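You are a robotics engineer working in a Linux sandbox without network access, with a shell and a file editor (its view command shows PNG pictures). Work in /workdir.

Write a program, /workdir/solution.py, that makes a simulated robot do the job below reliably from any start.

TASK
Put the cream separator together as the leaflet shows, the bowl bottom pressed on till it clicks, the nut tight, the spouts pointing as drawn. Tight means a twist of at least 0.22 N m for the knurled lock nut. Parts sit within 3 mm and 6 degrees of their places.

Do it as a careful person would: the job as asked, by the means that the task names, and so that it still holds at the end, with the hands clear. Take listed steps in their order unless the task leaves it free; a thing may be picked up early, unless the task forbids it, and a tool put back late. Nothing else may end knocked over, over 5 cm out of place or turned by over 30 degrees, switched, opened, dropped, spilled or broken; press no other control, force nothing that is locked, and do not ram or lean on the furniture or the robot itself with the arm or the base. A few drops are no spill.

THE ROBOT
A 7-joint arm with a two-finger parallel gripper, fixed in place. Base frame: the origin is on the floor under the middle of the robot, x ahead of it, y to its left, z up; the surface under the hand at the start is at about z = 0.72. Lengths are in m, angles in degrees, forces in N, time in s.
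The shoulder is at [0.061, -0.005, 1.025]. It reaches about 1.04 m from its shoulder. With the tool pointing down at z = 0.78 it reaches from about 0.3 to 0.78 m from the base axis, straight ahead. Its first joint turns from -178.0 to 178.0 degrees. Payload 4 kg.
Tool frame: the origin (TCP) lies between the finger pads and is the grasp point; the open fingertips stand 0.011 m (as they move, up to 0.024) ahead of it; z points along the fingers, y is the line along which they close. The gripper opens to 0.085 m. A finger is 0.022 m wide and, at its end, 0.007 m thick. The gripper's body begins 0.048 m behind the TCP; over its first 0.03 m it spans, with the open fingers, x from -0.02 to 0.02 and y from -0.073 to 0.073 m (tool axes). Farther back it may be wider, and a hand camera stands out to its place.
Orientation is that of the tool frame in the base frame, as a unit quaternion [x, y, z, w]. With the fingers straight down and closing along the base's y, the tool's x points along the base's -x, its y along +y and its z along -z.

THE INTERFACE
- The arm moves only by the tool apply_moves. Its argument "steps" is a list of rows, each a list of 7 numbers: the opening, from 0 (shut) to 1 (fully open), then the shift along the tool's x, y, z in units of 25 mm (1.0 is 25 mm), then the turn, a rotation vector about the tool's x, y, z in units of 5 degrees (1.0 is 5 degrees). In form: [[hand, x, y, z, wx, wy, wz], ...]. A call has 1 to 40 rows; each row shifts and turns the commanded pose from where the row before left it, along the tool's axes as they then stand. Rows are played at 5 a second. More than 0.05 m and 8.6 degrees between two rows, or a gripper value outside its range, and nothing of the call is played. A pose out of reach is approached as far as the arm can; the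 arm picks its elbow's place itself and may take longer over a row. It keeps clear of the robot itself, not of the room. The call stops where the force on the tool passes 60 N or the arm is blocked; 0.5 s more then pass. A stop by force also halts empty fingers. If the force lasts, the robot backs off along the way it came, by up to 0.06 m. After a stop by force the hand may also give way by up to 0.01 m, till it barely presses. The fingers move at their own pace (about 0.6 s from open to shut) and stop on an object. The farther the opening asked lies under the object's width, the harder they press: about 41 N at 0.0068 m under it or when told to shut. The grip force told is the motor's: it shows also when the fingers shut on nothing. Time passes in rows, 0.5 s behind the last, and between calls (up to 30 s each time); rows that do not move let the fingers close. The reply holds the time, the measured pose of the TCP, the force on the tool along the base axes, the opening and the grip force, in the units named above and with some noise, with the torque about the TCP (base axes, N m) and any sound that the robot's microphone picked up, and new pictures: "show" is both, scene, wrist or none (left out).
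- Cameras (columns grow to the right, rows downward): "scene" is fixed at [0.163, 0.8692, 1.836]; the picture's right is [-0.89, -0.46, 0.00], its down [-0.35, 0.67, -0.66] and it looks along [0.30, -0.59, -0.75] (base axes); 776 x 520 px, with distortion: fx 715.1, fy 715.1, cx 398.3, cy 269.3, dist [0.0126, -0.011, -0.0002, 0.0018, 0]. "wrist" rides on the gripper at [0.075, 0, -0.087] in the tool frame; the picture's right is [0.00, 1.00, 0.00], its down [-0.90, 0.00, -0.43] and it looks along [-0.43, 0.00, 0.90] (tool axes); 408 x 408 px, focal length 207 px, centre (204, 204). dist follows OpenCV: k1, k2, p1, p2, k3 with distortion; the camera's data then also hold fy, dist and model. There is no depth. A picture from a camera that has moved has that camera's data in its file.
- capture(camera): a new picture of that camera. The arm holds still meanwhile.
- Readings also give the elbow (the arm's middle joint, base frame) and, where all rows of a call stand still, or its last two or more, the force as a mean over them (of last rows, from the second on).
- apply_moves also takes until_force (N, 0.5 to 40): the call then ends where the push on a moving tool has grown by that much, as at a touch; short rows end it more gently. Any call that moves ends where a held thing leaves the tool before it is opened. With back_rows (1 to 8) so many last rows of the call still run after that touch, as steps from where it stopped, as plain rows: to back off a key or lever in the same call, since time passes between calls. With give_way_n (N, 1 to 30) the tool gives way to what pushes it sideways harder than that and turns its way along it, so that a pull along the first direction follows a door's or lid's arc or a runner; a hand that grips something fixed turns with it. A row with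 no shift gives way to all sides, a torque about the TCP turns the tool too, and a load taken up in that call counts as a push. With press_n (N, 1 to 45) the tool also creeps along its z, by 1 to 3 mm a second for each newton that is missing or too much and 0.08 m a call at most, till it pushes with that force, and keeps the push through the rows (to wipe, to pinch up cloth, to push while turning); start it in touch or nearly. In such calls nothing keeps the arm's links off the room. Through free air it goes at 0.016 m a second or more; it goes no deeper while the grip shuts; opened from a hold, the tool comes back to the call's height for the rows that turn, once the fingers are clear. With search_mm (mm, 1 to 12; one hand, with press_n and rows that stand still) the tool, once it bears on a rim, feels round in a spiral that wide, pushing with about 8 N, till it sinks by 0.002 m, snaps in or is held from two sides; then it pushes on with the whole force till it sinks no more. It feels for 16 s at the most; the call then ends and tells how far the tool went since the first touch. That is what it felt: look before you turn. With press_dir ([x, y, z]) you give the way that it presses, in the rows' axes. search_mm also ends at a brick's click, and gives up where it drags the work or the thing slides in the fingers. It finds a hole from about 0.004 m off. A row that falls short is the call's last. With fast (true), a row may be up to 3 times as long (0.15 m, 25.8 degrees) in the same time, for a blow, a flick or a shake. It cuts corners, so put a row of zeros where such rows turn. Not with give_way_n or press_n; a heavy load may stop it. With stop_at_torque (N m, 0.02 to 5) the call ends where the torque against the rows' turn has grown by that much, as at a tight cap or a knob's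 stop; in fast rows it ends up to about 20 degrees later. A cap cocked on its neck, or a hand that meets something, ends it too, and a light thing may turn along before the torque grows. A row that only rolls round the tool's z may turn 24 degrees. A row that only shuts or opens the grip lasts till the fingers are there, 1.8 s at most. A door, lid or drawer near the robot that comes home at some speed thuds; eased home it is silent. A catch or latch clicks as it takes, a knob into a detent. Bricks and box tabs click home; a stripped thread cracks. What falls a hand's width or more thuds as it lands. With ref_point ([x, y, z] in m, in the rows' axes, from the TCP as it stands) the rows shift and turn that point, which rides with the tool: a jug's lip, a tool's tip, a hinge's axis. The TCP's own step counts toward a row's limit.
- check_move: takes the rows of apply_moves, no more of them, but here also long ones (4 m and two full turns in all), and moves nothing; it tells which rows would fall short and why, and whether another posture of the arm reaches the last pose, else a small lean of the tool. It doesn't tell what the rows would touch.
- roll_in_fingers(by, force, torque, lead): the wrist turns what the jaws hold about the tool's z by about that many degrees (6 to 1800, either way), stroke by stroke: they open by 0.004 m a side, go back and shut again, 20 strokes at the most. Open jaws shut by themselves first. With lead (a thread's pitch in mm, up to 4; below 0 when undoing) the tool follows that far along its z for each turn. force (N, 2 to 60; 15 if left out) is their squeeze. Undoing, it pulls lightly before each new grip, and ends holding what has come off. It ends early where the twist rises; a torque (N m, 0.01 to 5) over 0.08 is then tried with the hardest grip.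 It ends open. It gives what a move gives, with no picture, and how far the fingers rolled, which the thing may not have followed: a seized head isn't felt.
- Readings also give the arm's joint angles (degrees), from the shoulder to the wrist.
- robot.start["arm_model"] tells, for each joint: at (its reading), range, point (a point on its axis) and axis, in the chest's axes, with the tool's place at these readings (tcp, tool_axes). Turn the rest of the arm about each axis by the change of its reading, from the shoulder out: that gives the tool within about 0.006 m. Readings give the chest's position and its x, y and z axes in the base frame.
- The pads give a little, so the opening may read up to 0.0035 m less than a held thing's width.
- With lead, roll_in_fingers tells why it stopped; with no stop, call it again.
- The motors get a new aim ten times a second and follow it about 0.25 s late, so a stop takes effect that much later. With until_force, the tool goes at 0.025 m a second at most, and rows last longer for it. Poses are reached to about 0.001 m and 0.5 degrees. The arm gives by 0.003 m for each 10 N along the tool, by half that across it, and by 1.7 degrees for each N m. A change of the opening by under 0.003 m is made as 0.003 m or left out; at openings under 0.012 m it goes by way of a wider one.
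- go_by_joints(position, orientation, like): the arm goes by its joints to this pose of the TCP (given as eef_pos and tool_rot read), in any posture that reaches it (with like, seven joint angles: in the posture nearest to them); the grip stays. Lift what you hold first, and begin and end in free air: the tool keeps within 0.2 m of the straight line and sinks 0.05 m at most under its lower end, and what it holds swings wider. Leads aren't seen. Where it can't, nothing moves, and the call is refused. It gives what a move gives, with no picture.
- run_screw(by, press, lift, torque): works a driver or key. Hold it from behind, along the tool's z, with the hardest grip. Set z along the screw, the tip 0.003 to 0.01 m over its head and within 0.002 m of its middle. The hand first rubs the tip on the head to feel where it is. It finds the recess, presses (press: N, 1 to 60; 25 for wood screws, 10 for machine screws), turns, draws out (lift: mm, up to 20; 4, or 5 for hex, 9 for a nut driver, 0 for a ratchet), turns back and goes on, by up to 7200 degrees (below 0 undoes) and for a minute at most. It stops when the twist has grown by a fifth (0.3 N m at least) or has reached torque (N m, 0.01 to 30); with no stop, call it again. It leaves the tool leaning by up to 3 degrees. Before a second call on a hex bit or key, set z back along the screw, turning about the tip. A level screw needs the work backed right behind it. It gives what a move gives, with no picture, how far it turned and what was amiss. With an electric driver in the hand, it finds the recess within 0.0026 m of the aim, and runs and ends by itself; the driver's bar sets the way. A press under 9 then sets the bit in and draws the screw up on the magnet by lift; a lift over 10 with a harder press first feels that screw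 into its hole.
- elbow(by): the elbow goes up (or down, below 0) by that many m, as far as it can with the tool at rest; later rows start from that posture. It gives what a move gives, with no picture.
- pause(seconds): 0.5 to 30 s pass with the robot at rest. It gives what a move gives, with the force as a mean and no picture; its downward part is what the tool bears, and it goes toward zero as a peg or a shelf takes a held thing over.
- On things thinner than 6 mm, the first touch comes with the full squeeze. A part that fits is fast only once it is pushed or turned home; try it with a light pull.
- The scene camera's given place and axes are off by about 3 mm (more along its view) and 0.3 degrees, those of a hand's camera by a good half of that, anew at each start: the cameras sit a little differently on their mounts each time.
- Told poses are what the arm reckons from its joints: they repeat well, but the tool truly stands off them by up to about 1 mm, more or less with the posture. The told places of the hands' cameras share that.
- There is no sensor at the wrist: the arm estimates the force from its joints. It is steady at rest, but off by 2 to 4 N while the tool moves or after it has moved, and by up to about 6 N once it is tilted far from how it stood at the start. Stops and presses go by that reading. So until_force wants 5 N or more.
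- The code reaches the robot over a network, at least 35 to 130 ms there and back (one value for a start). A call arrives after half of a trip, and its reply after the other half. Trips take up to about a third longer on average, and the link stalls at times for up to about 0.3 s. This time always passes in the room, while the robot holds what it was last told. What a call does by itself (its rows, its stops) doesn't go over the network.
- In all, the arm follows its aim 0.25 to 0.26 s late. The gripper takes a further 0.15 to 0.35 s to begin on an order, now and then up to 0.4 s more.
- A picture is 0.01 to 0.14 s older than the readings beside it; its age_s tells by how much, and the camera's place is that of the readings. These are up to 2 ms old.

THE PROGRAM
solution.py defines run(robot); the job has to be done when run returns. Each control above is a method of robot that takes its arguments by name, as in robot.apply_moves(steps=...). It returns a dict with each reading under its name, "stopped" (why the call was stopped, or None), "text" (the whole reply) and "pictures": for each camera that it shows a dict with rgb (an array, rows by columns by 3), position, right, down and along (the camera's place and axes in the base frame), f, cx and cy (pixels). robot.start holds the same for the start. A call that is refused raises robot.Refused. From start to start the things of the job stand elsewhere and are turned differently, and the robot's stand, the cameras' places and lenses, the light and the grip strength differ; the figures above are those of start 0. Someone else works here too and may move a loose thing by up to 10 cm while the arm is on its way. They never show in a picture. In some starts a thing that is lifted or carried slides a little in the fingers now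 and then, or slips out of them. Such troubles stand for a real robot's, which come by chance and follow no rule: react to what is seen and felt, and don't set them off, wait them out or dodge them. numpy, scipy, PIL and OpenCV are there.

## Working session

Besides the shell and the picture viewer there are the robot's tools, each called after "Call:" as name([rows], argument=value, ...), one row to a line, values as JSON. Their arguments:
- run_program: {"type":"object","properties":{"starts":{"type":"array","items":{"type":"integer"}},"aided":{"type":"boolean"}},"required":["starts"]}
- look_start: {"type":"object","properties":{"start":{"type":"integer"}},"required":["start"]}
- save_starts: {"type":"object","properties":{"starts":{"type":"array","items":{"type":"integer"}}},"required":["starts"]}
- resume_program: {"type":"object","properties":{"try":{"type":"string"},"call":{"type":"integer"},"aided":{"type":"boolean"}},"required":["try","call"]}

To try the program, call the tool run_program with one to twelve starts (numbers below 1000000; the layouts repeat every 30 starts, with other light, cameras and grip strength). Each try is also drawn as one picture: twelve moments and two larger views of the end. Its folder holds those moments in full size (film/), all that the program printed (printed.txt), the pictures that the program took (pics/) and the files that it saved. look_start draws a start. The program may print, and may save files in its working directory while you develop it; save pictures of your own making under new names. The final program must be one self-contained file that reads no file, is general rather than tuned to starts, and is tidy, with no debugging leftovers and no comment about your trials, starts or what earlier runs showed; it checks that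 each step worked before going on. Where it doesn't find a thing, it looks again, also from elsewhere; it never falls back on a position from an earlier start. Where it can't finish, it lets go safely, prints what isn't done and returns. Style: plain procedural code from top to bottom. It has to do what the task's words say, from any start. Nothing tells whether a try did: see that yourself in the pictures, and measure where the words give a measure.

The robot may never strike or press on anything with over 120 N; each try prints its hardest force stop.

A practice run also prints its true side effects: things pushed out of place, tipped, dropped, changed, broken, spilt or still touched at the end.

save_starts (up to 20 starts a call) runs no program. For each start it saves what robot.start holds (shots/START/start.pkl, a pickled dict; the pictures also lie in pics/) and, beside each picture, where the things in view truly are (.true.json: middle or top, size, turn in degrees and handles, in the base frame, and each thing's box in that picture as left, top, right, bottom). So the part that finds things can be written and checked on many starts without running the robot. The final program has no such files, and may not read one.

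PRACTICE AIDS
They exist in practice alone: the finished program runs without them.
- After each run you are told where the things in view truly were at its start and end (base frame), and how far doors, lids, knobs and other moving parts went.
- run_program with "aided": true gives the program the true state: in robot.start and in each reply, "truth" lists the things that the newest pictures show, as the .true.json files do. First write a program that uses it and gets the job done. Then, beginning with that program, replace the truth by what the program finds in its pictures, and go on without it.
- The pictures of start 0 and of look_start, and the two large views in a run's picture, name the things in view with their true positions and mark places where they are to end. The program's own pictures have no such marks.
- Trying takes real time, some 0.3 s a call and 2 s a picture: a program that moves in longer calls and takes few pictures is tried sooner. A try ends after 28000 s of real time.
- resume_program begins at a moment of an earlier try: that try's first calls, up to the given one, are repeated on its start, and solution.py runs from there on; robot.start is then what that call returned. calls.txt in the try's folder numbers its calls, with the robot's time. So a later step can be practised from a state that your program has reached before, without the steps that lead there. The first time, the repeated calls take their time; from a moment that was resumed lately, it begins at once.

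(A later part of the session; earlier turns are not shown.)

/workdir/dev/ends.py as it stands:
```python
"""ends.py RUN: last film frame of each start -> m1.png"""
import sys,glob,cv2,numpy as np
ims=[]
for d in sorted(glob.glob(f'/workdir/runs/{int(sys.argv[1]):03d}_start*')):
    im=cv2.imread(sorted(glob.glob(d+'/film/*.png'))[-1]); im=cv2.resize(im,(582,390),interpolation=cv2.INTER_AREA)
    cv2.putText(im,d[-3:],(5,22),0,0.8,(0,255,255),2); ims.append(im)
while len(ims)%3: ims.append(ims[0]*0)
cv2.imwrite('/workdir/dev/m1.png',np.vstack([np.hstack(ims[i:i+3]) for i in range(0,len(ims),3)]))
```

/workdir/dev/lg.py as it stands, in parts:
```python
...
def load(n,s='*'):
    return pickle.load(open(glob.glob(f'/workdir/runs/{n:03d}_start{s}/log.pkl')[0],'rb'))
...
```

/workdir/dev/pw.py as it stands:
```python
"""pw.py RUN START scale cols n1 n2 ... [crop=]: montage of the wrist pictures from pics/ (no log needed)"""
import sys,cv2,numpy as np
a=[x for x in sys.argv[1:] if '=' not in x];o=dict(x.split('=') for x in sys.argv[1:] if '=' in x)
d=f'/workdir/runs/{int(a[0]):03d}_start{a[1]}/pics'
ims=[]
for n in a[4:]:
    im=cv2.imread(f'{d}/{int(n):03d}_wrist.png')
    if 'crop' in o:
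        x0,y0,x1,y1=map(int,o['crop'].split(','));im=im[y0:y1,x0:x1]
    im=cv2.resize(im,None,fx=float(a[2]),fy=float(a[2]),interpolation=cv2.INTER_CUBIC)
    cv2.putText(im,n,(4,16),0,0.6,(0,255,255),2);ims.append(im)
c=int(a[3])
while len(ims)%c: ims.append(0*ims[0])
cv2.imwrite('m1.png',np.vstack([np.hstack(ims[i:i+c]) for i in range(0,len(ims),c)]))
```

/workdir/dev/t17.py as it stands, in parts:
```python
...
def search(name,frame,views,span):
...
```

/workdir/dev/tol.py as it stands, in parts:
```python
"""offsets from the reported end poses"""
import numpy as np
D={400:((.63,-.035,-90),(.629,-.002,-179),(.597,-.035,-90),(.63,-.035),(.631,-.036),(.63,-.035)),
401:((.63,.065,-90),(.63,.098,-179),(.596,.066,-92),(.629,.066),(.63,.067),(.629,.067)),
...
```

View /workdir/dev/m1.png

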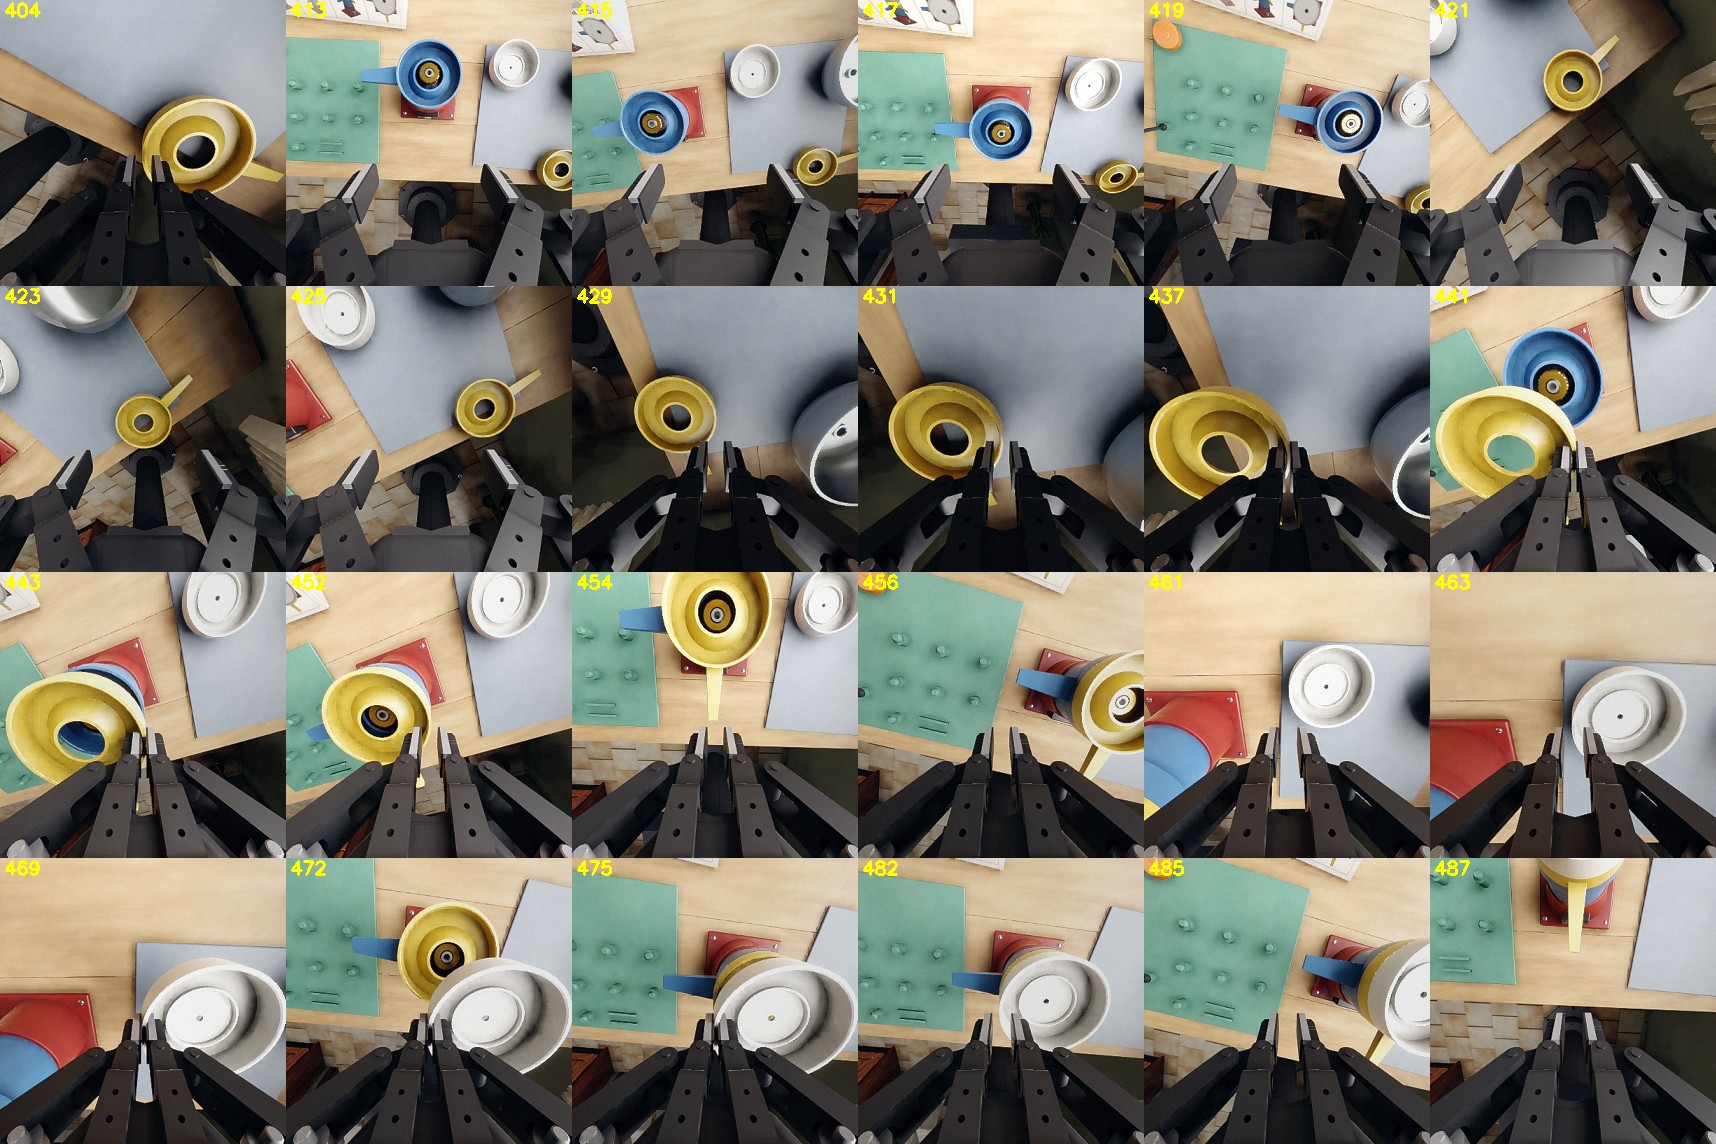

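Call:
run_program(starts=[412,413,414,415,416,417,418,419,420,421,422,423], aided=false)

```text
start 412: the program ran to its end; ended at 1036 s after 502 calls; force stops 0; side effects: none; picture: runs/057_start412/film.png
truly, at the start (base frame, m): separator base middle [0.58, 0.015, 0.77], turned -90.0 degrees; rubber ring middle [0.414, 0.281, 0.737], turned -86.0 degrees; cone disc middle [0.409, 0.362, 0.743], turned -86.0 degrees; cone disc middle [0.5, 0.206, 0.743], turned -86.0 degrees; cone disc middle [0.495, 0.286, 0.743], turned -86.0 degrees; cone disc middle [0.49, 0.367, 0.743], turned -86.0 degrees; cone disc middle [0.582, 0.211, 0.743], turned -86.0 degrees; cone disc middle [0.577, 0.292, 0.743], turned -86.0 degrees; top disc middle [0.572, 0.372, 0.748], turned -86.0 degrees; bowl hood middle [0.674, 0.393, 0.75], turned 15.0 degrees; skim milk spout middle [0.484, -0.18, 0.765], turned -91.0 degrees; cream spout middle [0.437, -0.354, 0.741], turned -99.0 degrees; float chamber middle [0.657, -0.184, 0.744], turned -91.0 degrees; float middle [0.573, 0.5, 0.732], turned -17.0 degrees; milk tank middle [0.663, -0.421, 0.768], turned -45.0 degrees; tap pin middle [0.445, 0.435, 0.776], turned -86.0 degrees
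truly, at the end (base frame, m): separator base middle [0.58, 0.015, 0.77], turned -90.0 degrees; skim milk spout middle [0.581, 0.048, 0.836], turned 180.0 degrees; cream spout middle [0.547, 0.014, 0.882], turned -89.0 degrees; float chamber middle [0.581, 0.015, 0.907], turned -74.0 degrees; milk tank middle [0.581, 0.015, 0.959], turned -27.0 degrees; tap pin middle [0.581, 0.015, 0.974], turned -129.0 degrees
The separator is put together.

start 413: the program ran to its end; ended at 1147 s after 545 calls; force stops 0; side effects: none; picture: runs/057_start413/film.png
truly, at the start (base frame, m): separator base middle [0.58, 0.115, 0.77], turned -90.0 degrees; rubber ring middle [0.419, 0.37, 0.737], turned -85.0 degrees; cone disc middle [0.412, 0.451, 0.743], turned -85.0 degrees; cone disc middle [0.507, 0.297, 0.743], turned -85.0 degrees; cone disc middle [0.5, 0.378, 0.743], turned -85.0 degrees; cone disc middle [0.492, 0.458, 0.743], turned -85.0 degrees; cone disc middle [0.589, 0.304, 0.743], turned -85.0 degrees; cone disc middle [0.581, 0.385, 0.743], turned -85.0 degrees; top disc middle [0.454, 0.207, 0.731], turned 51.0 degrees; bowl hood middle [0.567, 0.581, 0.748], turned 54.0 degrees; skim milk spout middle [0.465, -0.092, 0.765], turned -86.0 degrees; cream spout middle [0.434, -0.34, 0.741], turned -76.0 degrees; float chamber middle [0.639, -0.081, 0.744], turned -86.0 degrees; float middle [0.686, 0.476, 0.735], turned -160.0 degrees; milk tank middle [0.657, -0.259, 0.768], turned 70.0 degrees; tap pin middle [0.445, 0.525, 0.776], turned -85.0 degrees
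truly, at the end (base frame, m): separator base middle [0.58, 0.115, 0.77], turned -90.0 degrees; skim milk spout middle [0.578, 0.148, 0.836], turned -179.0 degrees; cream spout middle [0.546, 0.116, 0.882], turned -90.0 degrees; float chamber middle [0.58, 0.116, 0.907], turned -13.0 degrees; milk tank middle [0.58, 0.116, 0.959], turned 113.0 degrees; tap pin middle [0.579, 0.116, 0.974], turned -117.0 degrees
float chamber: stopped in row 3: the held thing left the tool; the commanded pose is now the measured one
The separator is put together.

start 414: the program ran to its end; ended at 1153 s after 556 calls; force stops 0; side effects: none; picture: runs/057_start414/film.png
truly, at the start (base frame, m): separator base middle [0.63, 0.115, 0.77], turned -90.0 degrees; rubber ring middle [0.479, 0.385, 0.737], turned -93.0 degrees; cone disc middle [0.483, 0.466, 0.743], turned -93.0 degrees; cone disc middle [0.556, 0.301, 0.743], turned -93.0 degrees; cone disc middle [0.56, 0.381, 0.743], turned -93.0 degrees; cone disc middle [0.564, 0.462, 0.743], turned -93.0 degrees; cone disc middle [0.638, 0.297, 0.743], turned -93.0 degrees; cone disc middle [0.642, 0.378, 0.743], turned -93.0 degrees; top disc middle [0.427, 0.309, 0.736], turned -176.0 degrees; bowl hood middle [0.799, 0.115, 0.743], turned -89.0 degrees; skim milk spout middle [0.534, -0.07, 0.765], turned -87.0 degrees; cream spout middle [0.458, -0.257, 0.741], turned -7.0 degrees; float chamber middle [0.707, -0.062, 0.744], turned -87.0 degrees; float middle [0.744, 0.553, 0.735], turned 42.0 degrees; milk tank middle [0.664, -0.309, 0.768], turned -77.0 degrees; tap pin middle [0.526, 0.535, 0.776], turned -93.0 degrees
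truly, at the end (base frame, m): separator base middle [0.63, 0.115, 0.77], turned -90.0 degrees; skim milk spout middle [0.63, 0.148, 0.836], turned -180.0 degrees; cream spout middle [0.597, 0.116, 0.882], turned -91.0 degrees; float chamber middle [0.631, 0.116, 0.907], turned -76.0 degrees; milk tank middle [0.63, 0.115, 0.959], turned -34.0 degrees; tap pin middle [0.63, 0.115, 0.974], turned -125.0 degrees
float: it was set down to be taken anew
The separator is put together.

start 415: the program ran to its end; ended at 1171 s after 546 calls; force stops 0; side effects: none; picture: runs/057_start415/film.png
truly, at the start (base frame, m): separator base middle [0.58, 0.015, 0.77], turned -90.0 degrees; rubber ring middle [0.418, 0.275, 0.737], turned -93.0 degrees; cone disc middle [0.422, 0.356, 0.743], turned -93.0 degrees; cone disc middle [0.494, 0.189, 0.743], turned -93.0 degrees; cone disc middle [0.498, 0.27, 0.743], turned -93.0 degrees; cone disc middle [0.503, 0.351, 0.743], turned -93.0 degrees; cone disc middle [0.575, 0.185, 0.743], turned -93.0 degrees; cone disc middle [0.58, 0.265, 0.743], turned -93.0 degrees; top disc middle [0.621, 0.416, 0.744], turned -167.0 degrees; bowl hood middle [0.656, 0.18, 0.75], turned -93.0 degrees; skim milk spout middle [0.488, -0.192, 0.765], turned -90.0 degrees; cream spout middle [0.435, -0.422, 0.741], turned -73.0 degrees; float chamber middle [0.662, -0.192, 0.744], turned -90.0 degrees; float middle [0.714, 0.397, 0.735], turned -75.0 degrees; milk tank middle [0.642, -0.425, 0.768], turned 98.0 degrees; tap pin middle [0.467, 0.424, 0.776], turned -93.0 degrees
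truly, at the end (base frame, m): separator base middle [0.581, 0.015, 0.77], turned -90.0 degrees; skim milk spout middle [0.58, 0.048, 0.836], turned 180.0 degrees; cream spout middle [0.547, 0.014, 0.882], turned -89.0 degrees; float chamber middle [0.581, 0.015, 0.907], turned -72.0 degrees; milk tank middle [0.58, 0.015, 0.959], turned 131.0 degrees; tap pin middle [0.58, 0.015, 0.974], turned -136.0 degrees
The separator is put together.

start 416: the program ran to its end; ended at 1282 s after 612 calls; force stops 0; side effects: none; picture: runs/057_start416/film.png
truly, at the start (base frame, m): separator base middle [0.63, 0.015, 0.77], turned -90.0 degrees; rubber ring middle [0.478, 0.278, 0.737], turned -90.0 degrees; cone disc middle [0.478, 0.359, 0.743], turned -90.0 degrees; cone disc middle [0.559, 0.197, 0.743], turned -90.0 degrees; cone disc middle [0.559, 0.278, 0.743], turned -90.0 degrees; cone disc middle [0.559, 0.359, 0.743], turned -90.0 degrees; cone disc middle [0.641, 0.197, 0.743], turned -90.0 degrees; cone disc middle [0.641, 0.278, 0.743], turned -90.0 degrees; top disc middle [0.626, 0.449, 0.738], turned -36.0 degrees; bowl hood middle [0.868, 0.034, 0.743], turned 9.0 degrees; skim milk spout middle [0.532, -0.203, 0.765], turned -89.0 degrees; cream spout middle [0.483, -0.41, 0.741], turned -160.0 degrees; float chamber middle [0.706, -0.2, 0.744], turned -89.0 degrees; float middle [0.596, 0.536, 0.728], turned -107.0 degrees; milk tank middle [0.716, -0.376, 0.768], turned 115.0 degrees; tap pin middle [0.518, 0.43, 0.776], turned -90.0 degrees
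truly, at the end (base frame, m): separator base middle [0.63, 0.015, 0.77], turned -90.0 degrees; skim milk spout middle [0.63, 0.048, 0.836], turned 180.0 degrees; cream spout middle [0.597, 0.015, 0.882], turned -90.0 degrees; float chamber middle [0.63, 0.015, 0.907], turned -73.0 degrees; milk tank middle [0.631, 0.014, 0.959], turned 169.0 degrees; tap pin middle [0.631, 0.015, 0.974], turned -133.0 degrees
bowl hood: it was set down to be taken anew
skim milk spout: it is not where it was
milk tank: stopped in row 3: the held thing left the tool; the commanded pose is now the measured one
The separator is put together.

start 417: the program ran to its end; ended at 1003 s after 484 calls; force stops 0; side effects: none; picture: runs/057_start417/film.png
truly, at the start (base frame, m): separator base middle [0.58, -0.085, 0.77], turned -90.0 degrees; rubber ring middle [0.428, 0.178, 0.737], turned -90.0 degrees; cone disc middle [0.428, 0.259, 0.743], turned -90.0 degrees; cone disc middle [0.509, 0.097, 0.743], turned -90.0 degrees; cone disc middle [0.509, 0.178, 0.743], turned -90.0 degrees; cone disc middle [0.509, 0.259, 0.743], turned -90.0 degrees; cone disc middle [0.591, 0.097, 0.743], turned -90.0 degrees; cone disc middle [0.591, 0.178, 0.743], turned -90.0 degrees; top disc middle [0.63, 0.265, 0.744], turned -100.0 degrees; bowl hood middle [0.672, 0.097, 0.75], turned -90.0 degrees; skim milk spout middle [0.491, -0.271, 0.765], turned -90.0 degrees; cream spout middle [0.465, -0.461, 0.741], turned 166.0 degrees; float chamber middle [0.421, -0.094, 0.737], turned -57.0 degrees; float middle [0.669, 0.409, 0.728], turned -81.0 degrees; milk tank middle [0.692, -0.453, 0.768], turned 83.0 degrees; tap pin middle [0.468, 0.33, 0.776], turned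 -90.0 degrees
truly, at the end (base frame, m): separator base middle [0.58, -0.085, 0.77], turned -90.0 degrees; skim milk spout middle [0.581, -0.052, 0.836], turned 180.0 degrees; cream spout middle [0.547, -0.084, 0.882], turned -91.0 degrees; float chamber middle [0.58, -0.086, 0.907], turned -50.0 degrees; milk tank middle [0.58, -0.086, 0.959], turned 45.0 degrees; tap pin middle [0.58, -0.086, 0.974], turned -143.0 degrees
The separator is put together.

start 418: the program ran to its end; ended at 1094 s after 519 calls; force stops 0; side effects: none; picture: runs/057_start418/film.png
truly, at the start (base frame, m): separator base middle [0.58, 0.065, 0.77], turned -90.0 degrees; rubber ring middle [0.432, 0.313, 0.737], turned -88.0 degrees; cone disc middle [0.429, 0.394, 0.743], turned -88.0 degrees; cone disc middle [0.516, 0.235, 0.743], turned -88.0 degrees; cone disc middle [0.513, 0.316, 0.743], turned -88.0 degrees; cone disc middle [0.51, 0.397, 0.743], turned -88.0 degrees; cone disc middle [0.598, 0.238, 0.743], turned -88.0 degrees; cone disc middle [0.595, 0.319, 0.743], turned -88.0 degrees; top disc middle [0.62, 0.521, 0.735], turned -144.0 degrees; bowl hood middle [0.431, 0.083, 0.743], turned 11.0 degrees; skim milk spout middle [0.476, -0.136, 0.765], turned -90.0 degrees; cream spout middle [0.408, -0.371, 0.741], turned 178.0 degrees; float chamber middle [0.752, -0.081, 0.741], turned -175.0 degrees; float middle [0.682, 0.437, 0.735], turned -67.0 degrees; milk tank middle [0.64, -0.363, 0.768], turned 72.0 degrees; tap pin middle [0.466, 0.466, 0.776], turned -88.0 degrees
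truly, at the end (base frame, m): separator base middle [0.58, 0.065, 0.77], turned -90.0 degrees; skim milk spout middle [0.58, 0.098, 0.836], turned -179.0 degrees; cream spout middle [0.547, 0.065, 0.882], turned -91.0 degrees; float chamber middle [0.58, 0.065, 0.907], turned -169.0 degrees; milk tank middle [0.58, 0.065, 0.959], turned 110.0 degrees; tap pin middle [0.58, 0.065, 0.974], turned -125.0 degrees
lock nut: it is not where it was
The separator is put together.

start 419: the program ran to its end; ended at 1085 s after 520 calls; force stops 0; side effects: none; picture: runs/057_start419/film.png
truly, at the start (base frame, m): separator base middle [0.53, 0.115, 0.77], turned -90.0 degrees; rubber ring middle [0.385, 0.366, 0.737], turned -85.0 degrees; cone disc middle [0.378, 0.446, 0.743], turned -85.0 degrees; cone disc middle [0.472, 0.292, 0.743], turned -85.0 degrees; cone disc middle [0.466, 0.372, 0.743], turned -85.0 degrees; cone disc middle [0.459, 0.453, 0.743], turned -85.0 degrees; cone disc middle [0.554, 0.298, 0.743], turned -85.0 degrees; cone disc middle [0.547, 0.379, 0.743], turned -85.0 degrees; top disc middle [0.355, 0.518, 0.738], turned -13.0 degrees; bowl hood middle [0.635, 0.305, 0.75], turned -85.0 degrees; skim milk spout middle [0.359, 0.1, 0.758], turned -169.0 degrees; cream spout middle [0.363, -0.286, 0.741], turned -5.0 degrees; float chamber middle [0.621, -0.09, 0.744], turned -89.0 degrees; float middle [0.555, 0.527, 0.735], turned -116.0 degrees; milk tank middle [0.617, -0.359, 0.766], turned 124.0 degrees; tap pin middle [0.413, 0.52, 0.776], turned -85.0 degrees
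truly, at the end (base frame, m): separator base middle [0.53, 0.115, 0.77], turned -90.0 degrees; skim milk spout middle [0.53, 0.148, 0.836], turned -180.0 degrees; cream spout middle [0.498, 0.114, 0.882], turned -90.0 degrees; float chamber middle [0.531, 0.115, 0.907], turned -75.0 degrees; milk tank middle [0.53, 0.115, 0.959], turned 167.0 degrees; tap pin middle [0.53, 0.115, 0.974], turned -131.0 degrees
skim milk spout: the fingers met something
The separator is put together.

start 420: the program ran to its end; ended at 1169 s after 545 calls; force stops 0; side effects: none; picture: runs/057_start420/film.png
truly, at the start (base frame, m): separator base middle [0.58, -0.085, 0.77], turned -90.0 degrees; rubber ring middle [0.429, 0.169, 0.737], turned -89.0 degrees; cone disc middle [0.427, 0.25, 0.743], turned -89.0 degrees; cone disc middle [0.511, 0.09, 0.743], turned -89.0 degrees; cone disc middle [0.51, 0.171, 0.743], turned -89.0 degrees; cone disc middle [0.508, 0.252, 0.743], turned -89.0 degrees; cone disc middle [0.593, 0.091, 0.743], turned -89.0 degrees; cone disc middle [0.592, 0.172, 0.743], turned -89.0 degrees; top disc middle [0.574, 0.395, 0.731], turned 178.0 degrees; bowl hood middle [0.674, 0.093, 0.75], turned -89.0 degrees; skim milk spout middle [0.491, -0.276, 0.765], turned -85.0 degrees; cream spout middle [0.5, -0.507, 0.741], turned 175.0 degrees; float chamber middle [0.664, -0.261, 0.744], turned -85.0 degrees; float middle [0.667, 0.304, 0.735], turned 106.0 degrees; milk tank middle [0.713, -0.496, 0.766], turned -173.0 degrees; tap pin middle [0.466, 0.322, 0.776], turned -89.0 degrees
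truly, at the end (base frame, m): separator base middle [0.581, -0.085, 0.77], turned -90.0 degrees; skim milk spout middle [0.579, -0.052, 0.836], turned -179.0 degrees; cream spout middle [0.547, -0.085, 0.882], turned -90.0 degrees; float chamber middle [0.581, -0.086, 0.907], turned -64.0 degrees; milk tank middle [0.581, -0.087, 0.959], turned -154.0 degrees; tap pin middle [0.581, -0.086, 0.974], turned -143.0 degrees
cream spout: the held thing left the tool; the commanded pose is now the measured one
cream spout: the fingers met something
The separator is put together.

start 421: the program ran to its end; ended at 1018 s after 484 calls; force stops 0; side effects: none; picture: runs/057_start421/film.png
truly, at the start (base frame, m): separator base middle [0.63, -0.035, 0.77], turned -90.0 degrees; rubber ring middle [0.471, 0.233, 0.737], turned -91.0 degrees; cone disc middle [0.473, 0.314, 0.743], turned -91.0 degrees; cone disc middle [0.551, 0.151, 0.743], turned -91.0 degrees; cone disc middle [0.552, 0.232, 0.743], turned -91.0 degrees; cone disc middle [0.554, 0.313, 0.743], turned -91.0 degrees; cone disc middle [0.633, 0.15, 0.743], turned -91.0 degrees; cone disc middle [0.634, 0.231, 0.743], turned -91.0 degrees; top disc middle [0.519, 0.04, 0.731], turned 82.0 degrees; bowl hood middle [0.714, 0.149, 0.75], turned -91.0 degrees; skim milk spout middle [0.514, -0.271, 0.765], turned -78.0 degrees; cream spout middle [0.516, -0.427, 0.741], turned -168.0 degrees; float chamber middle [0.684, -0.235, 0.744], turned -78.0 degrees; float middle [0.764, 0.391, 0.734], turned 84.0 degrees; milk tank middle [0.754, -0.477, 0.767], turned 123.0 degrees; tap pin middle [0.514, 0.385, 0.776], turned -91.0 degrees
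truly, at the end (base frame, m): separator base middle [0.63, -0.035, 0.77], turned -90.0 degrees; skim milk spout middle [0.63, -0.002, 0.836], turned -180.0 degrees; cream spout middle [0.597, -0.035, 0.882], turned -91.0 degrees; float chamber middle [0.63, -0.035, 0.907], turned -65.0 degrees; milk tank middle [0.631, -0.035, 0.959], turned 164.0 degrees; tap pin middle [0.631, -0.035, 0.974], turned -138.0 degrees
The separator is put together.

start 422: the program ran to its end; ended at 1006 s after 489 calls; force stops 0; side effects: none; picture: runs/057_start422/film.png
truly, at the start (base frame, m): separator base middle [0.53, 0.015, 0.77], turned -90.0 degrees; rubber ring middle [0.378, 0.278, 0.737], turned -90.0 degrees; cone disc middle [0.378, 0.359, 0.743], turned -90.0 degrees; cone disc middle [0.459, 0.197, 0.743], turned -90.0 degrees; cone disc middle [0.459, 0.278, 0.743], turned -90.0 degrees; cone disc middle [0.459, 0.359, 0.743], turned -90.0 degrees; cone disc middle [0.541, 0.197, 0.743], turned -90.0 degrees; cone disc middle [0.541, 0.278, 0.743], turned -90.0 degrees; top disc middle [0.481, 0.513, 0.731], turned -150.0 degrees; bowl hood middle [0.622, 0.197, 0.75], turned -90.0 degrees; skim milk spout middle [0.438, -0.195, 0.765], turned -87.0 degrees; cream spout middle [0.408, -0.394, 0.741], turned 99.0 degrees; float chamber middle [0.611, -0.186, 0.744], turned -87.0 degrees; float middle [0.376, 0.529, 0.728], turned 55.0 degrees; milk tank middle [0.659, -0.39, 0.768], turned 108.0 degrees; tap pin middle [0.418, 0.43, 0.776], turned -90.0 degrees
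truly, at the end (base frame, m): separator base middle [0.53, 0.015, 0.77], turned -90.0 degrees; skim milk spout middle [0.529, 0.049, 0.836], turned -180.0 degrees; cream spout middle [0.497, 0.015, 0.882], turned -89.0 degrees; float chamber middle [0.53, 0.015, 0.907], turned -70.0 degrees; milk tank middle [0.53, 0.015, 0.959], turned 137.0 degrees; tap pin middle [0.529, 0.016, 0.974], turned -132.0 degrees
The separator is put together.

start 423: the program ran to its end; ended at 1323 s after 622 calls; force stops 0; side effects: none; picture: runs/057_start423/film.png
truly, at the start (base frame, m): separator base middle [0.53, 0.065, 0.77], turned -90.0 degrees; rubber ring middle [0.362, 0.322, 0.737], turned -87.0 degrees; cone disc middle [0.358, 0.403, 0.743], turned -87.0 degrees; cone disc middle [0.447, 0.245, 0.743], turned -87.0 degrees; cone disc middle [0.443, 0.326, 0.743], turned -87.0 degrees; cone disc middle [0.439, 0.407, 0.743], turned -87.0 degrees; cone disc middle [0.529, 0.249, 0.743], turned -87.0 degrees; cone disc middle [0.525, 0.33, 0.743], turned -87.0 degrees; top disc middle [0.596, 0.505, 0.738], turned 149.0 degrees; bowl hood middle [0.61, 0.253, 0.75], turned -87.0 degrees; skim milk spout middle [0.449, -0.152, 0.765], turned -92.0 degrees; cream spout middle [0.389, -0.411, 0.74], turned -67.0 degrees; float chamber middle [0.76, -0.033, 0.737], turned -60.0 degrees; float middle [0.636, 0.365, 0.735], turned -51.0 degrees; milk tank middle [0.619, -0.335, 0.768], turned 165.0 degrees; tap pin middle [0.395, 0.476, 0.776], turned -87.0 degrees
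truly, at the end (base frame, m): separator base middle [0.53, 0.065, 0.77], turned -90.0 degrees; skim milk spout middle [0.529, 0.099, 0.836], turned -180.0 degrees; cream spout middle [0.497, 0.065, 0.882], turned -91.0 degrees; float chamber middle [0.53, 0.065, 0.907], turned -52.0 degrees; milk tank middle [0.531, 0.065, 0.959], turned -158.0 degrees; tap pin middle [0.53, 0.066, 0.974], turned -125.0 degrees
cone disc: the held thing left the tool; the commanded pose is now the measured one
cone disc: it was set down to be taken anew
cream spout: the held thing left the tool; the commanded pose is now the measured one
The separator is put together.
```

```bash
cd /workdir; cmp solution.py dev/solution_056.py && cmp solution.py runs/057_start412/solution.py && echo same; python3 dev/ends.py 57
python3 - <<'P'
import re
t=open('/workdir/dev/tol.py').read()
D='''D={412:((.58,.015,-90),(.581,.048,180),(.547,.014,-89),(.581,.015),(.581,.015),(.581,.015)),
413:((.58,.115,-90),(.578,.148,-179),(.546,.116,-90),(.58,.116),(.58,.116),(.579,.116)),
414:((.63,.115,-90),(.63,.148,-180),(.597,.116,-91),(.631,.116),(.63,.115),(.63,.115)),
415:((.581,.015,-90),(.58,.048,180),(.547,.014,-89),(.581,.015),(.58,.015),(.58,.015)),
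416:((.63,.015,-90),(.63,.048,180),(.597,.015,-90),(.63,.015),(.631,.014),(.631,.015)),
417:((.58,-.085,-90),(.581,-.052,180),(.547,-.084,-91),(.58,-.086),(.58,-.086),(.58,-.086)),
418:((.58,.065,-90),(.58,.098,-179),(.547,.065,-91),(.58,.065),(.58,.065),(.58,.065)),
419:((.53,.115,-90),(.53,.148,-180),(.498,.114,-90),(.531,.115),(.53,.115),(.53,.115)),
420:((.581,-.085,-90),(.579,-.052,-179),(.547,-.085,-90),(.581,-.086),(.581,-.087),(.581,-.086)),
421:((.63,-.035,-90),(.63,-.002,-180),(.597,-.035,-91),(.63,-.035),(.631,-.035),(.631,-.035)),
422:((.53,.015,-90),(.529,.049,-180),(.497,.015,-89),(.53,.015),(.53,.015),(.529,.016)),
423:((.53,.065,-90),(.529,.099,-180),(.497,.065,-91),(.53,.065),(.531,.065),(.53,.066))}
'''
exec('import numpy as np\n'+D+t[t.index('for s,'):])
P
for s in runs/057_start*; do grep -c roll_in $s/calls.txt; done | tr '\n' ' '
```

```text
same
412 [1.1 0.6 1.  1.  1. ] 0 1
413 [1.5 1.1 1.  1.  1.4] 1 0
414 [0.5 0.6 1.4 0.  0. ] 0 -1
415 [1.1 0.7 0.  1.  1. ] 0 1
416 [0.5 0.5 0.  1.4 1. ] 0 0
417 [1.1 0.6 1.  1.  1. ] 0 -1
418 [0.8 0.8 0.  0.  0. ] 1 -1
419 [0.5 1.8 1.  0.  0. ] 0 0
420 [1.5 0.5 1.  2.  1. ] 1 0
421 [0.5 0.8 0.  1.  1. ] 0 -1
422 [1.1 0.8 0.  0.  1.4] 0 1
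423 [1.1 0.8 0.  1.  1. ] 0 -1
3 3 3 3 3 3 3 3 3 3 3 3 
```

View /workdir/dev/m1.png

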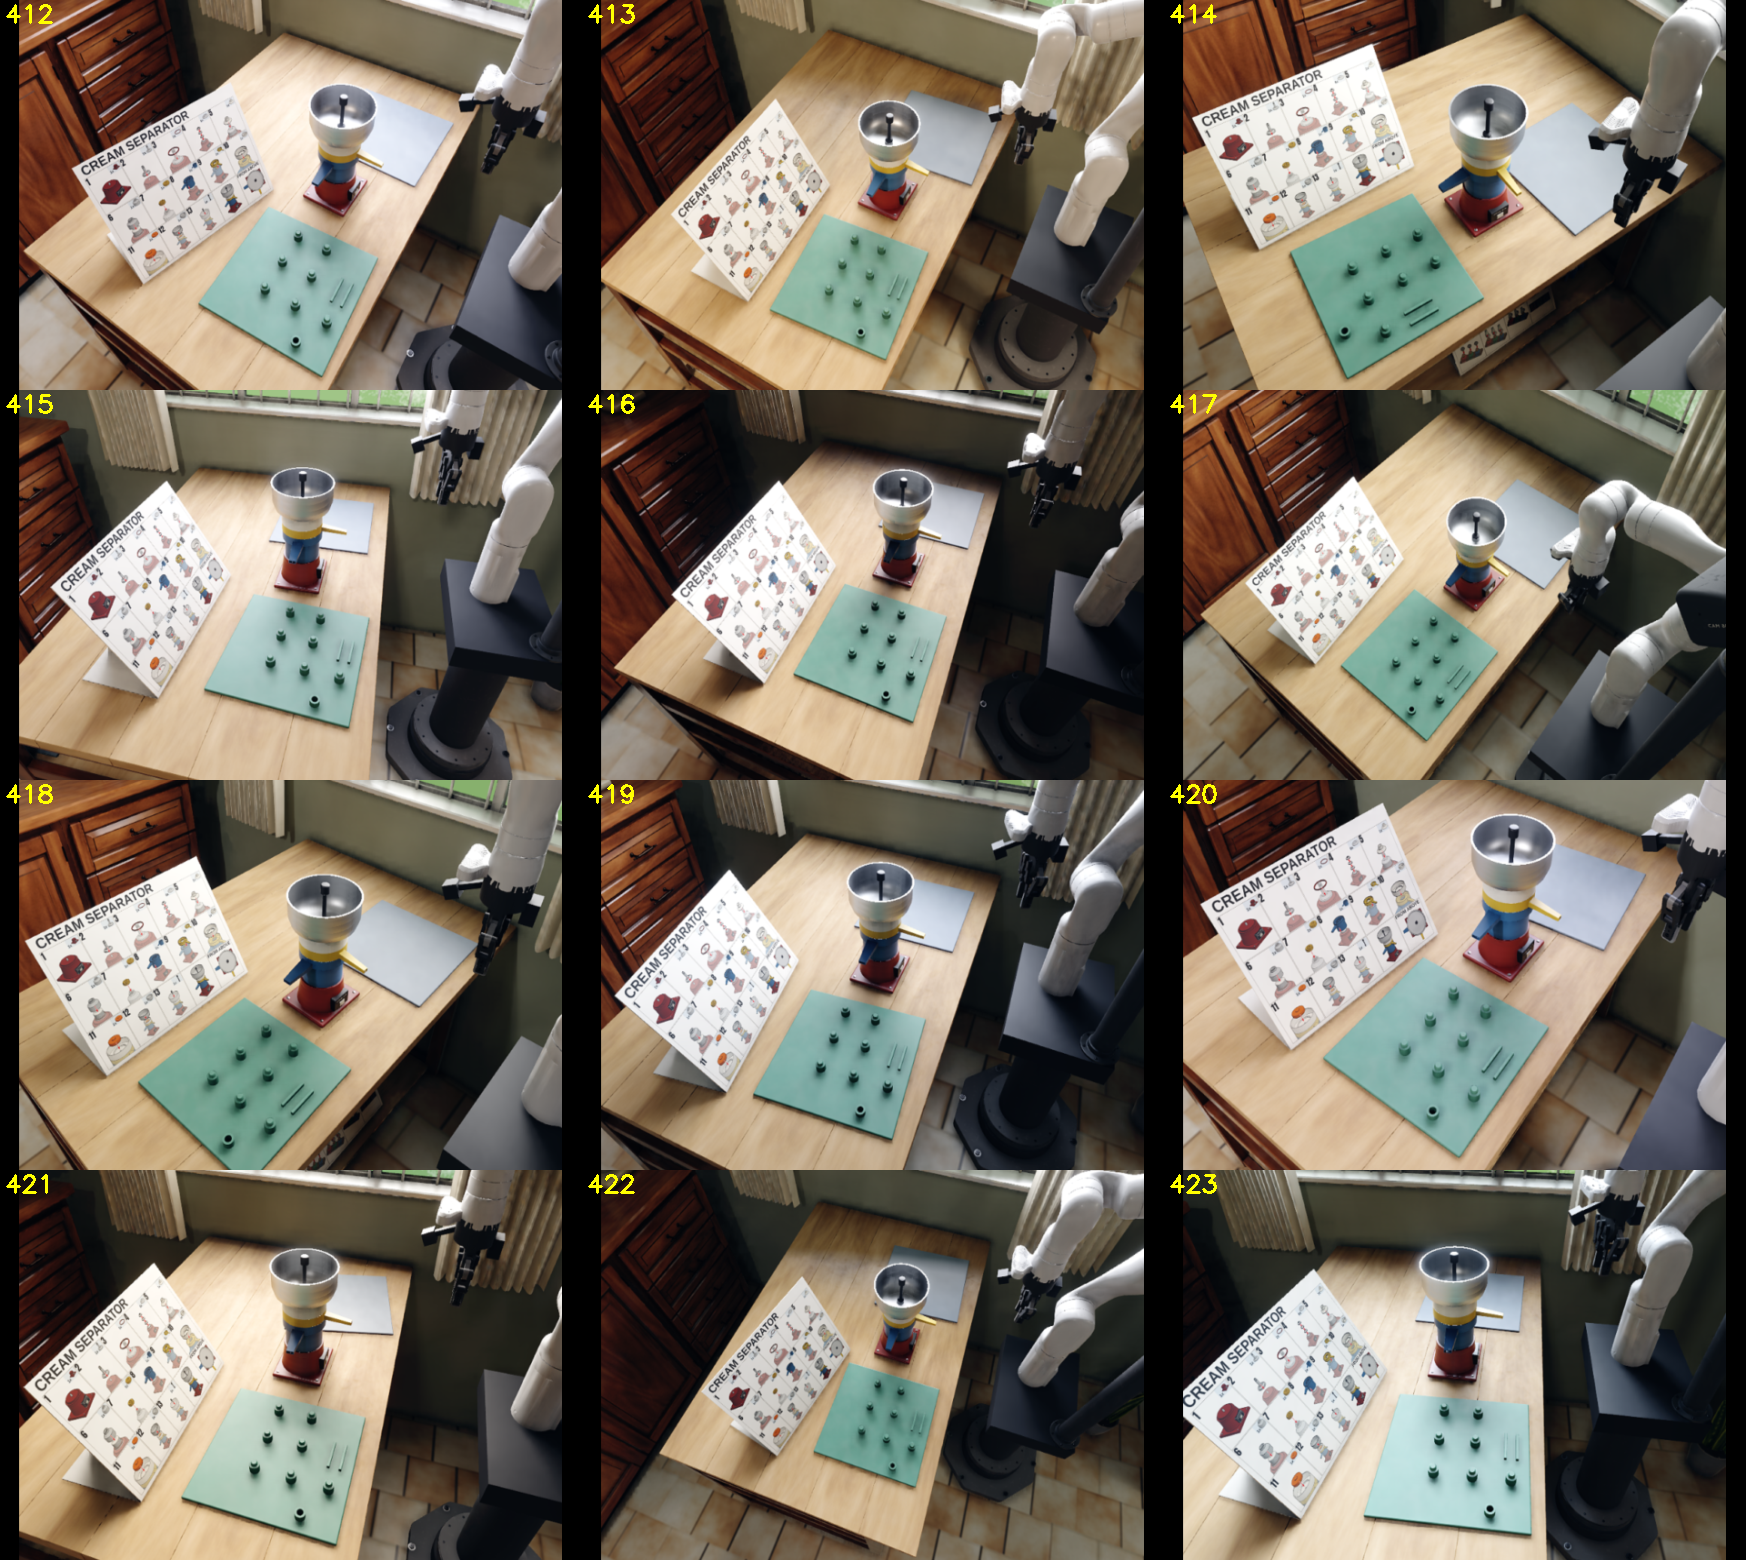

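```bash
cd /workdir/dev; cat > hid.py <<'P'
import glob,cv2,numpy as np,json,sys
def pics(run,s):
    return sorted(glob.glob(f'/workdir/runs/{run:03d}_start{s}/pics/*_wrist.png'))
def tile(f,t):
    im=cv2.resize(cv2.imread(f)[40:340,54:354],(280,280),interpolation=cv2.INTER_CUBIC);cv2.putText(im,f'{t} {f[-13:-10]}',(4,18),0,0.6,(0,255,255),2);return im
def near(f,xy,r=0.13):
    c=json.load(open(f.replace('.png','.json')));p=np.array(c['position']);a=np.array(c['along'])
    q=p+a*(0.86-p[2])/a[2];return np.linalg.norm(q[:2]-xy)<r and p[2]<1.09
rows=[]
for run,s in((56,400),(57,414)):
    P=pics(run,s);rows.append(np.hstack([tile(f,s) for f in P[-21:-15]]));rows.append(np.hstack([tile(f,s) for f in P[-15:-9]]))
cv2.imwrite('m1.png',np.vstack(rows))
rows=[]
for run,s,xy in((57,423,(.53,.065)),(57,416,(.63,.015))):
    P=[f for f in pics(run,s) if near(f,np.array(xy),0.07)]
    print(s,[f[-13:-10] for f in P])
P
python3 hid.py; grep -n roll_in ../runs/057_start423/calls.txt ../runs/057_start416/calls.txt
```

```text
423 ['041', '043', '055', '074', '076', '096', '115', '117', '125', '134', '153', '155', '163', '179', '182', '189', '224', '233', '240', '314', '316', '323', '339', '341', '349', '364', '366', '374', '389', '391', '399', '413', '416', '423', '439', '441', '448', '464', '483', '490', '524', '539', '541', '549', '568', '570', '577', '597', '599', '607']
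416 ['041', '043', '055', '073', '076', '096', '114', '117', '125', '132', '149', '151', '159', '167', '186', '188', '196', '202', '219', '221', '228', '235', '251', '253', '261', '267', '283', '285', '293', '301', '319', '321', '329', '380', '382', '390', '405', '407', '415', '431', '474', '481', '496', '498', '505', '526', '528', '535', '554', '556', '564']
../runs/057_start423/calls.txt:407:407 802.4 s roll_in_fingers
../runs/057_start423/calls.txt:409:409 864.3 s roll_in_fingers
../runs/057_start423/calls.txt:411:411 929.8 s roll_in_fingers
../runs/057_start416/calls.txt:377:377 725.0 s roll_in_fingers
../runs/057_start416/calls.txt:379:379 786.2 s roll_in_fingers
../runs/057_start416/calls.txt:381:381 842.0 s roll_in_fingers
```

View /workdir/dev/m1.png

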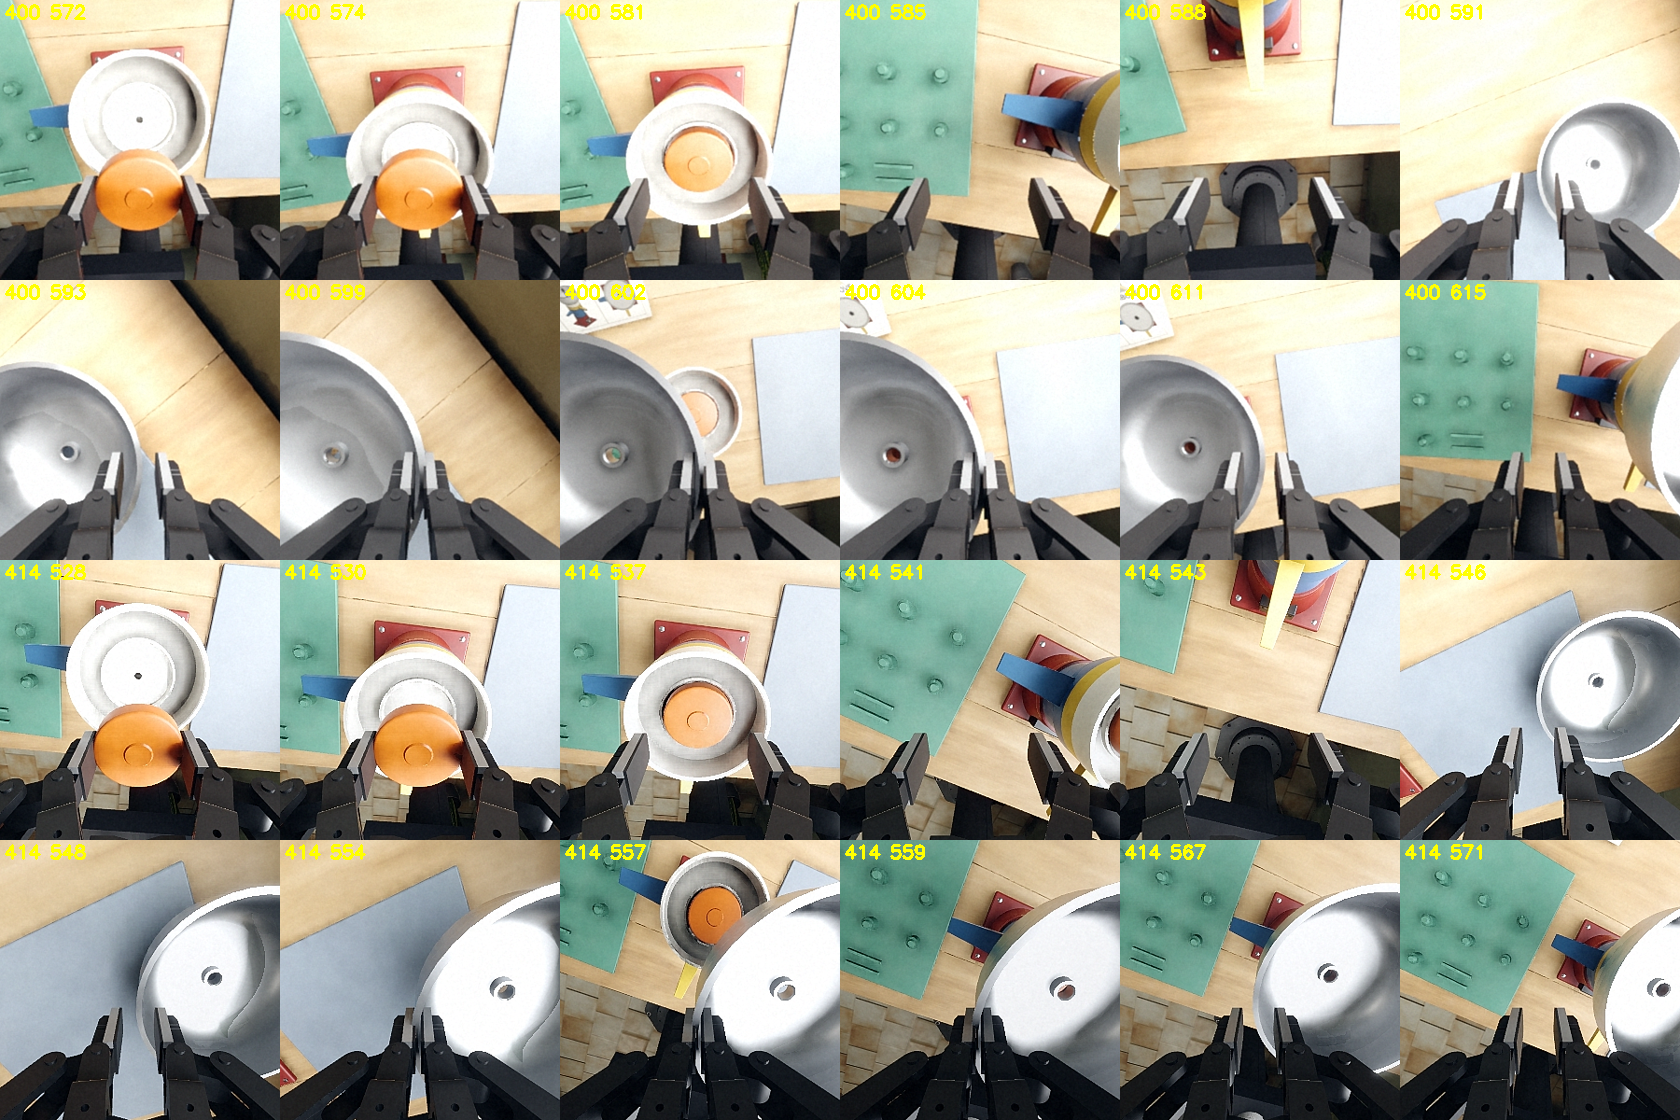

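```bash
cd /workdir/dev; python3 pw.py 57 423 1.2 6 189 314 323 349 374 399 423 448 464 483 crop=90,110,320,340; cp m1.png m2.png; python3 pw.py 57 416 1.2 6 293 329 380 390 415 431 crop=90,110,320,340; python3 -c "
import cv2,numpy as np
cv2.imwrite('m1.png',np.vstack([cv2.imread('m2.png'),cv2.imread('m1.png')]))"
```

```text
(no output)
```

View /workdir/dev/m1.png

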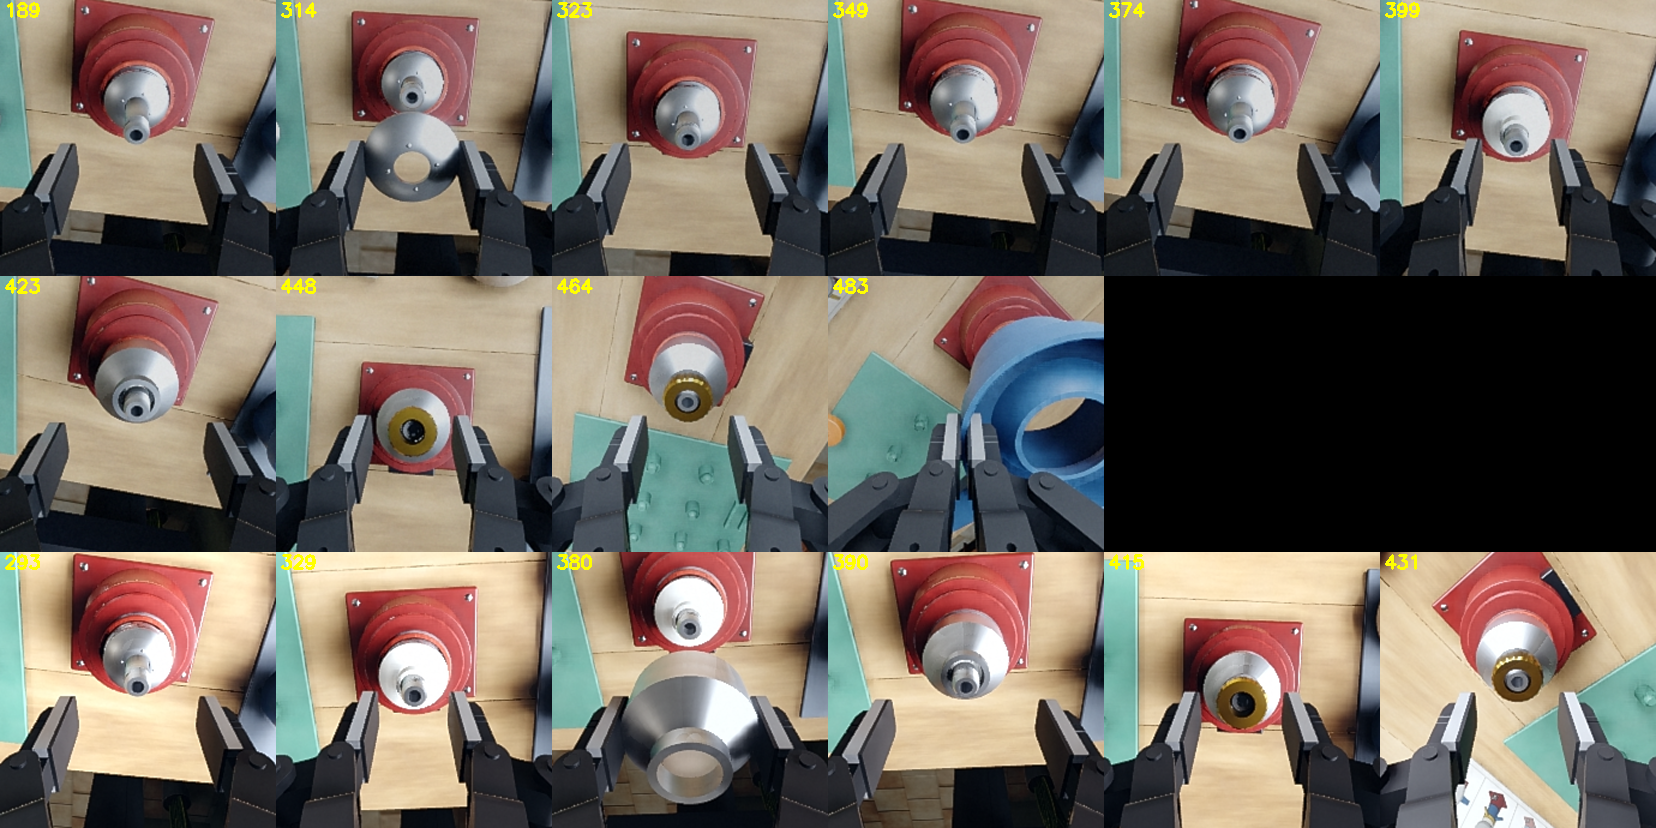

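```bash
cd /workdir; python3 - <<'P'
import ast,re,collections
src=open('solution.py').read();t=ast.parse(src)
loads=collections.Counter(n.id for n in ast.walk(t) if isinstance(n,ast.Name) and isinstance(n.ctx,ast.Load))
top=[n.name for n in t.body if isinstance(n,ast.FunctionDef)]+[x.id for n in t.body if isinstance(n,ast.Assign) for tg in n.targets for x in ast.walk(tg) if isinstance(x,ast.Name)]+[(a.asname or a.name) for n in t.body if isinstance(n,(ast.Import,ast.ImportFrom)) for a in n.names]
print('unused top-level:',[n for n in top if not loads[n]],'dups:',[k for k,v in collections.Counter(top).items() if v>1])
for f in t.body:
    if isinstance(f,ast.FunctionDef):
        st={n.id for n in ast.walk(f) if isinstance(n,ast.Name) and isinstance(n.ctx,ast.Store)}|{a.arg for a in f.args.args}
        ld={n.id for n in ast.walk(f) if isinstance(n,ast.Name) and isinstance(n.ctx,ast.Load)}
        if st-ld-{'_'}: print(f.name,st-ld-{'_'})
print('max line',max(map(len,src.splitlines())))
print([l.strip()[:90] for l in src.splitlines() if re.search(r'\bopen\(|pickle|truth|imwrite|imread|TODO|debug|sleep|print\(',l)])
P
```

```text
unused top-level: ['run'] dups: []
max line 120
['print(f"{thing[\'name\']}: {trouble}")', 'print(f"{thing[\'name\']}: it has been pushed out of line")', 'print(f"Not done: {\', \'.join(left)} ({trouble})." if trouble else "The separator is put to']
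```

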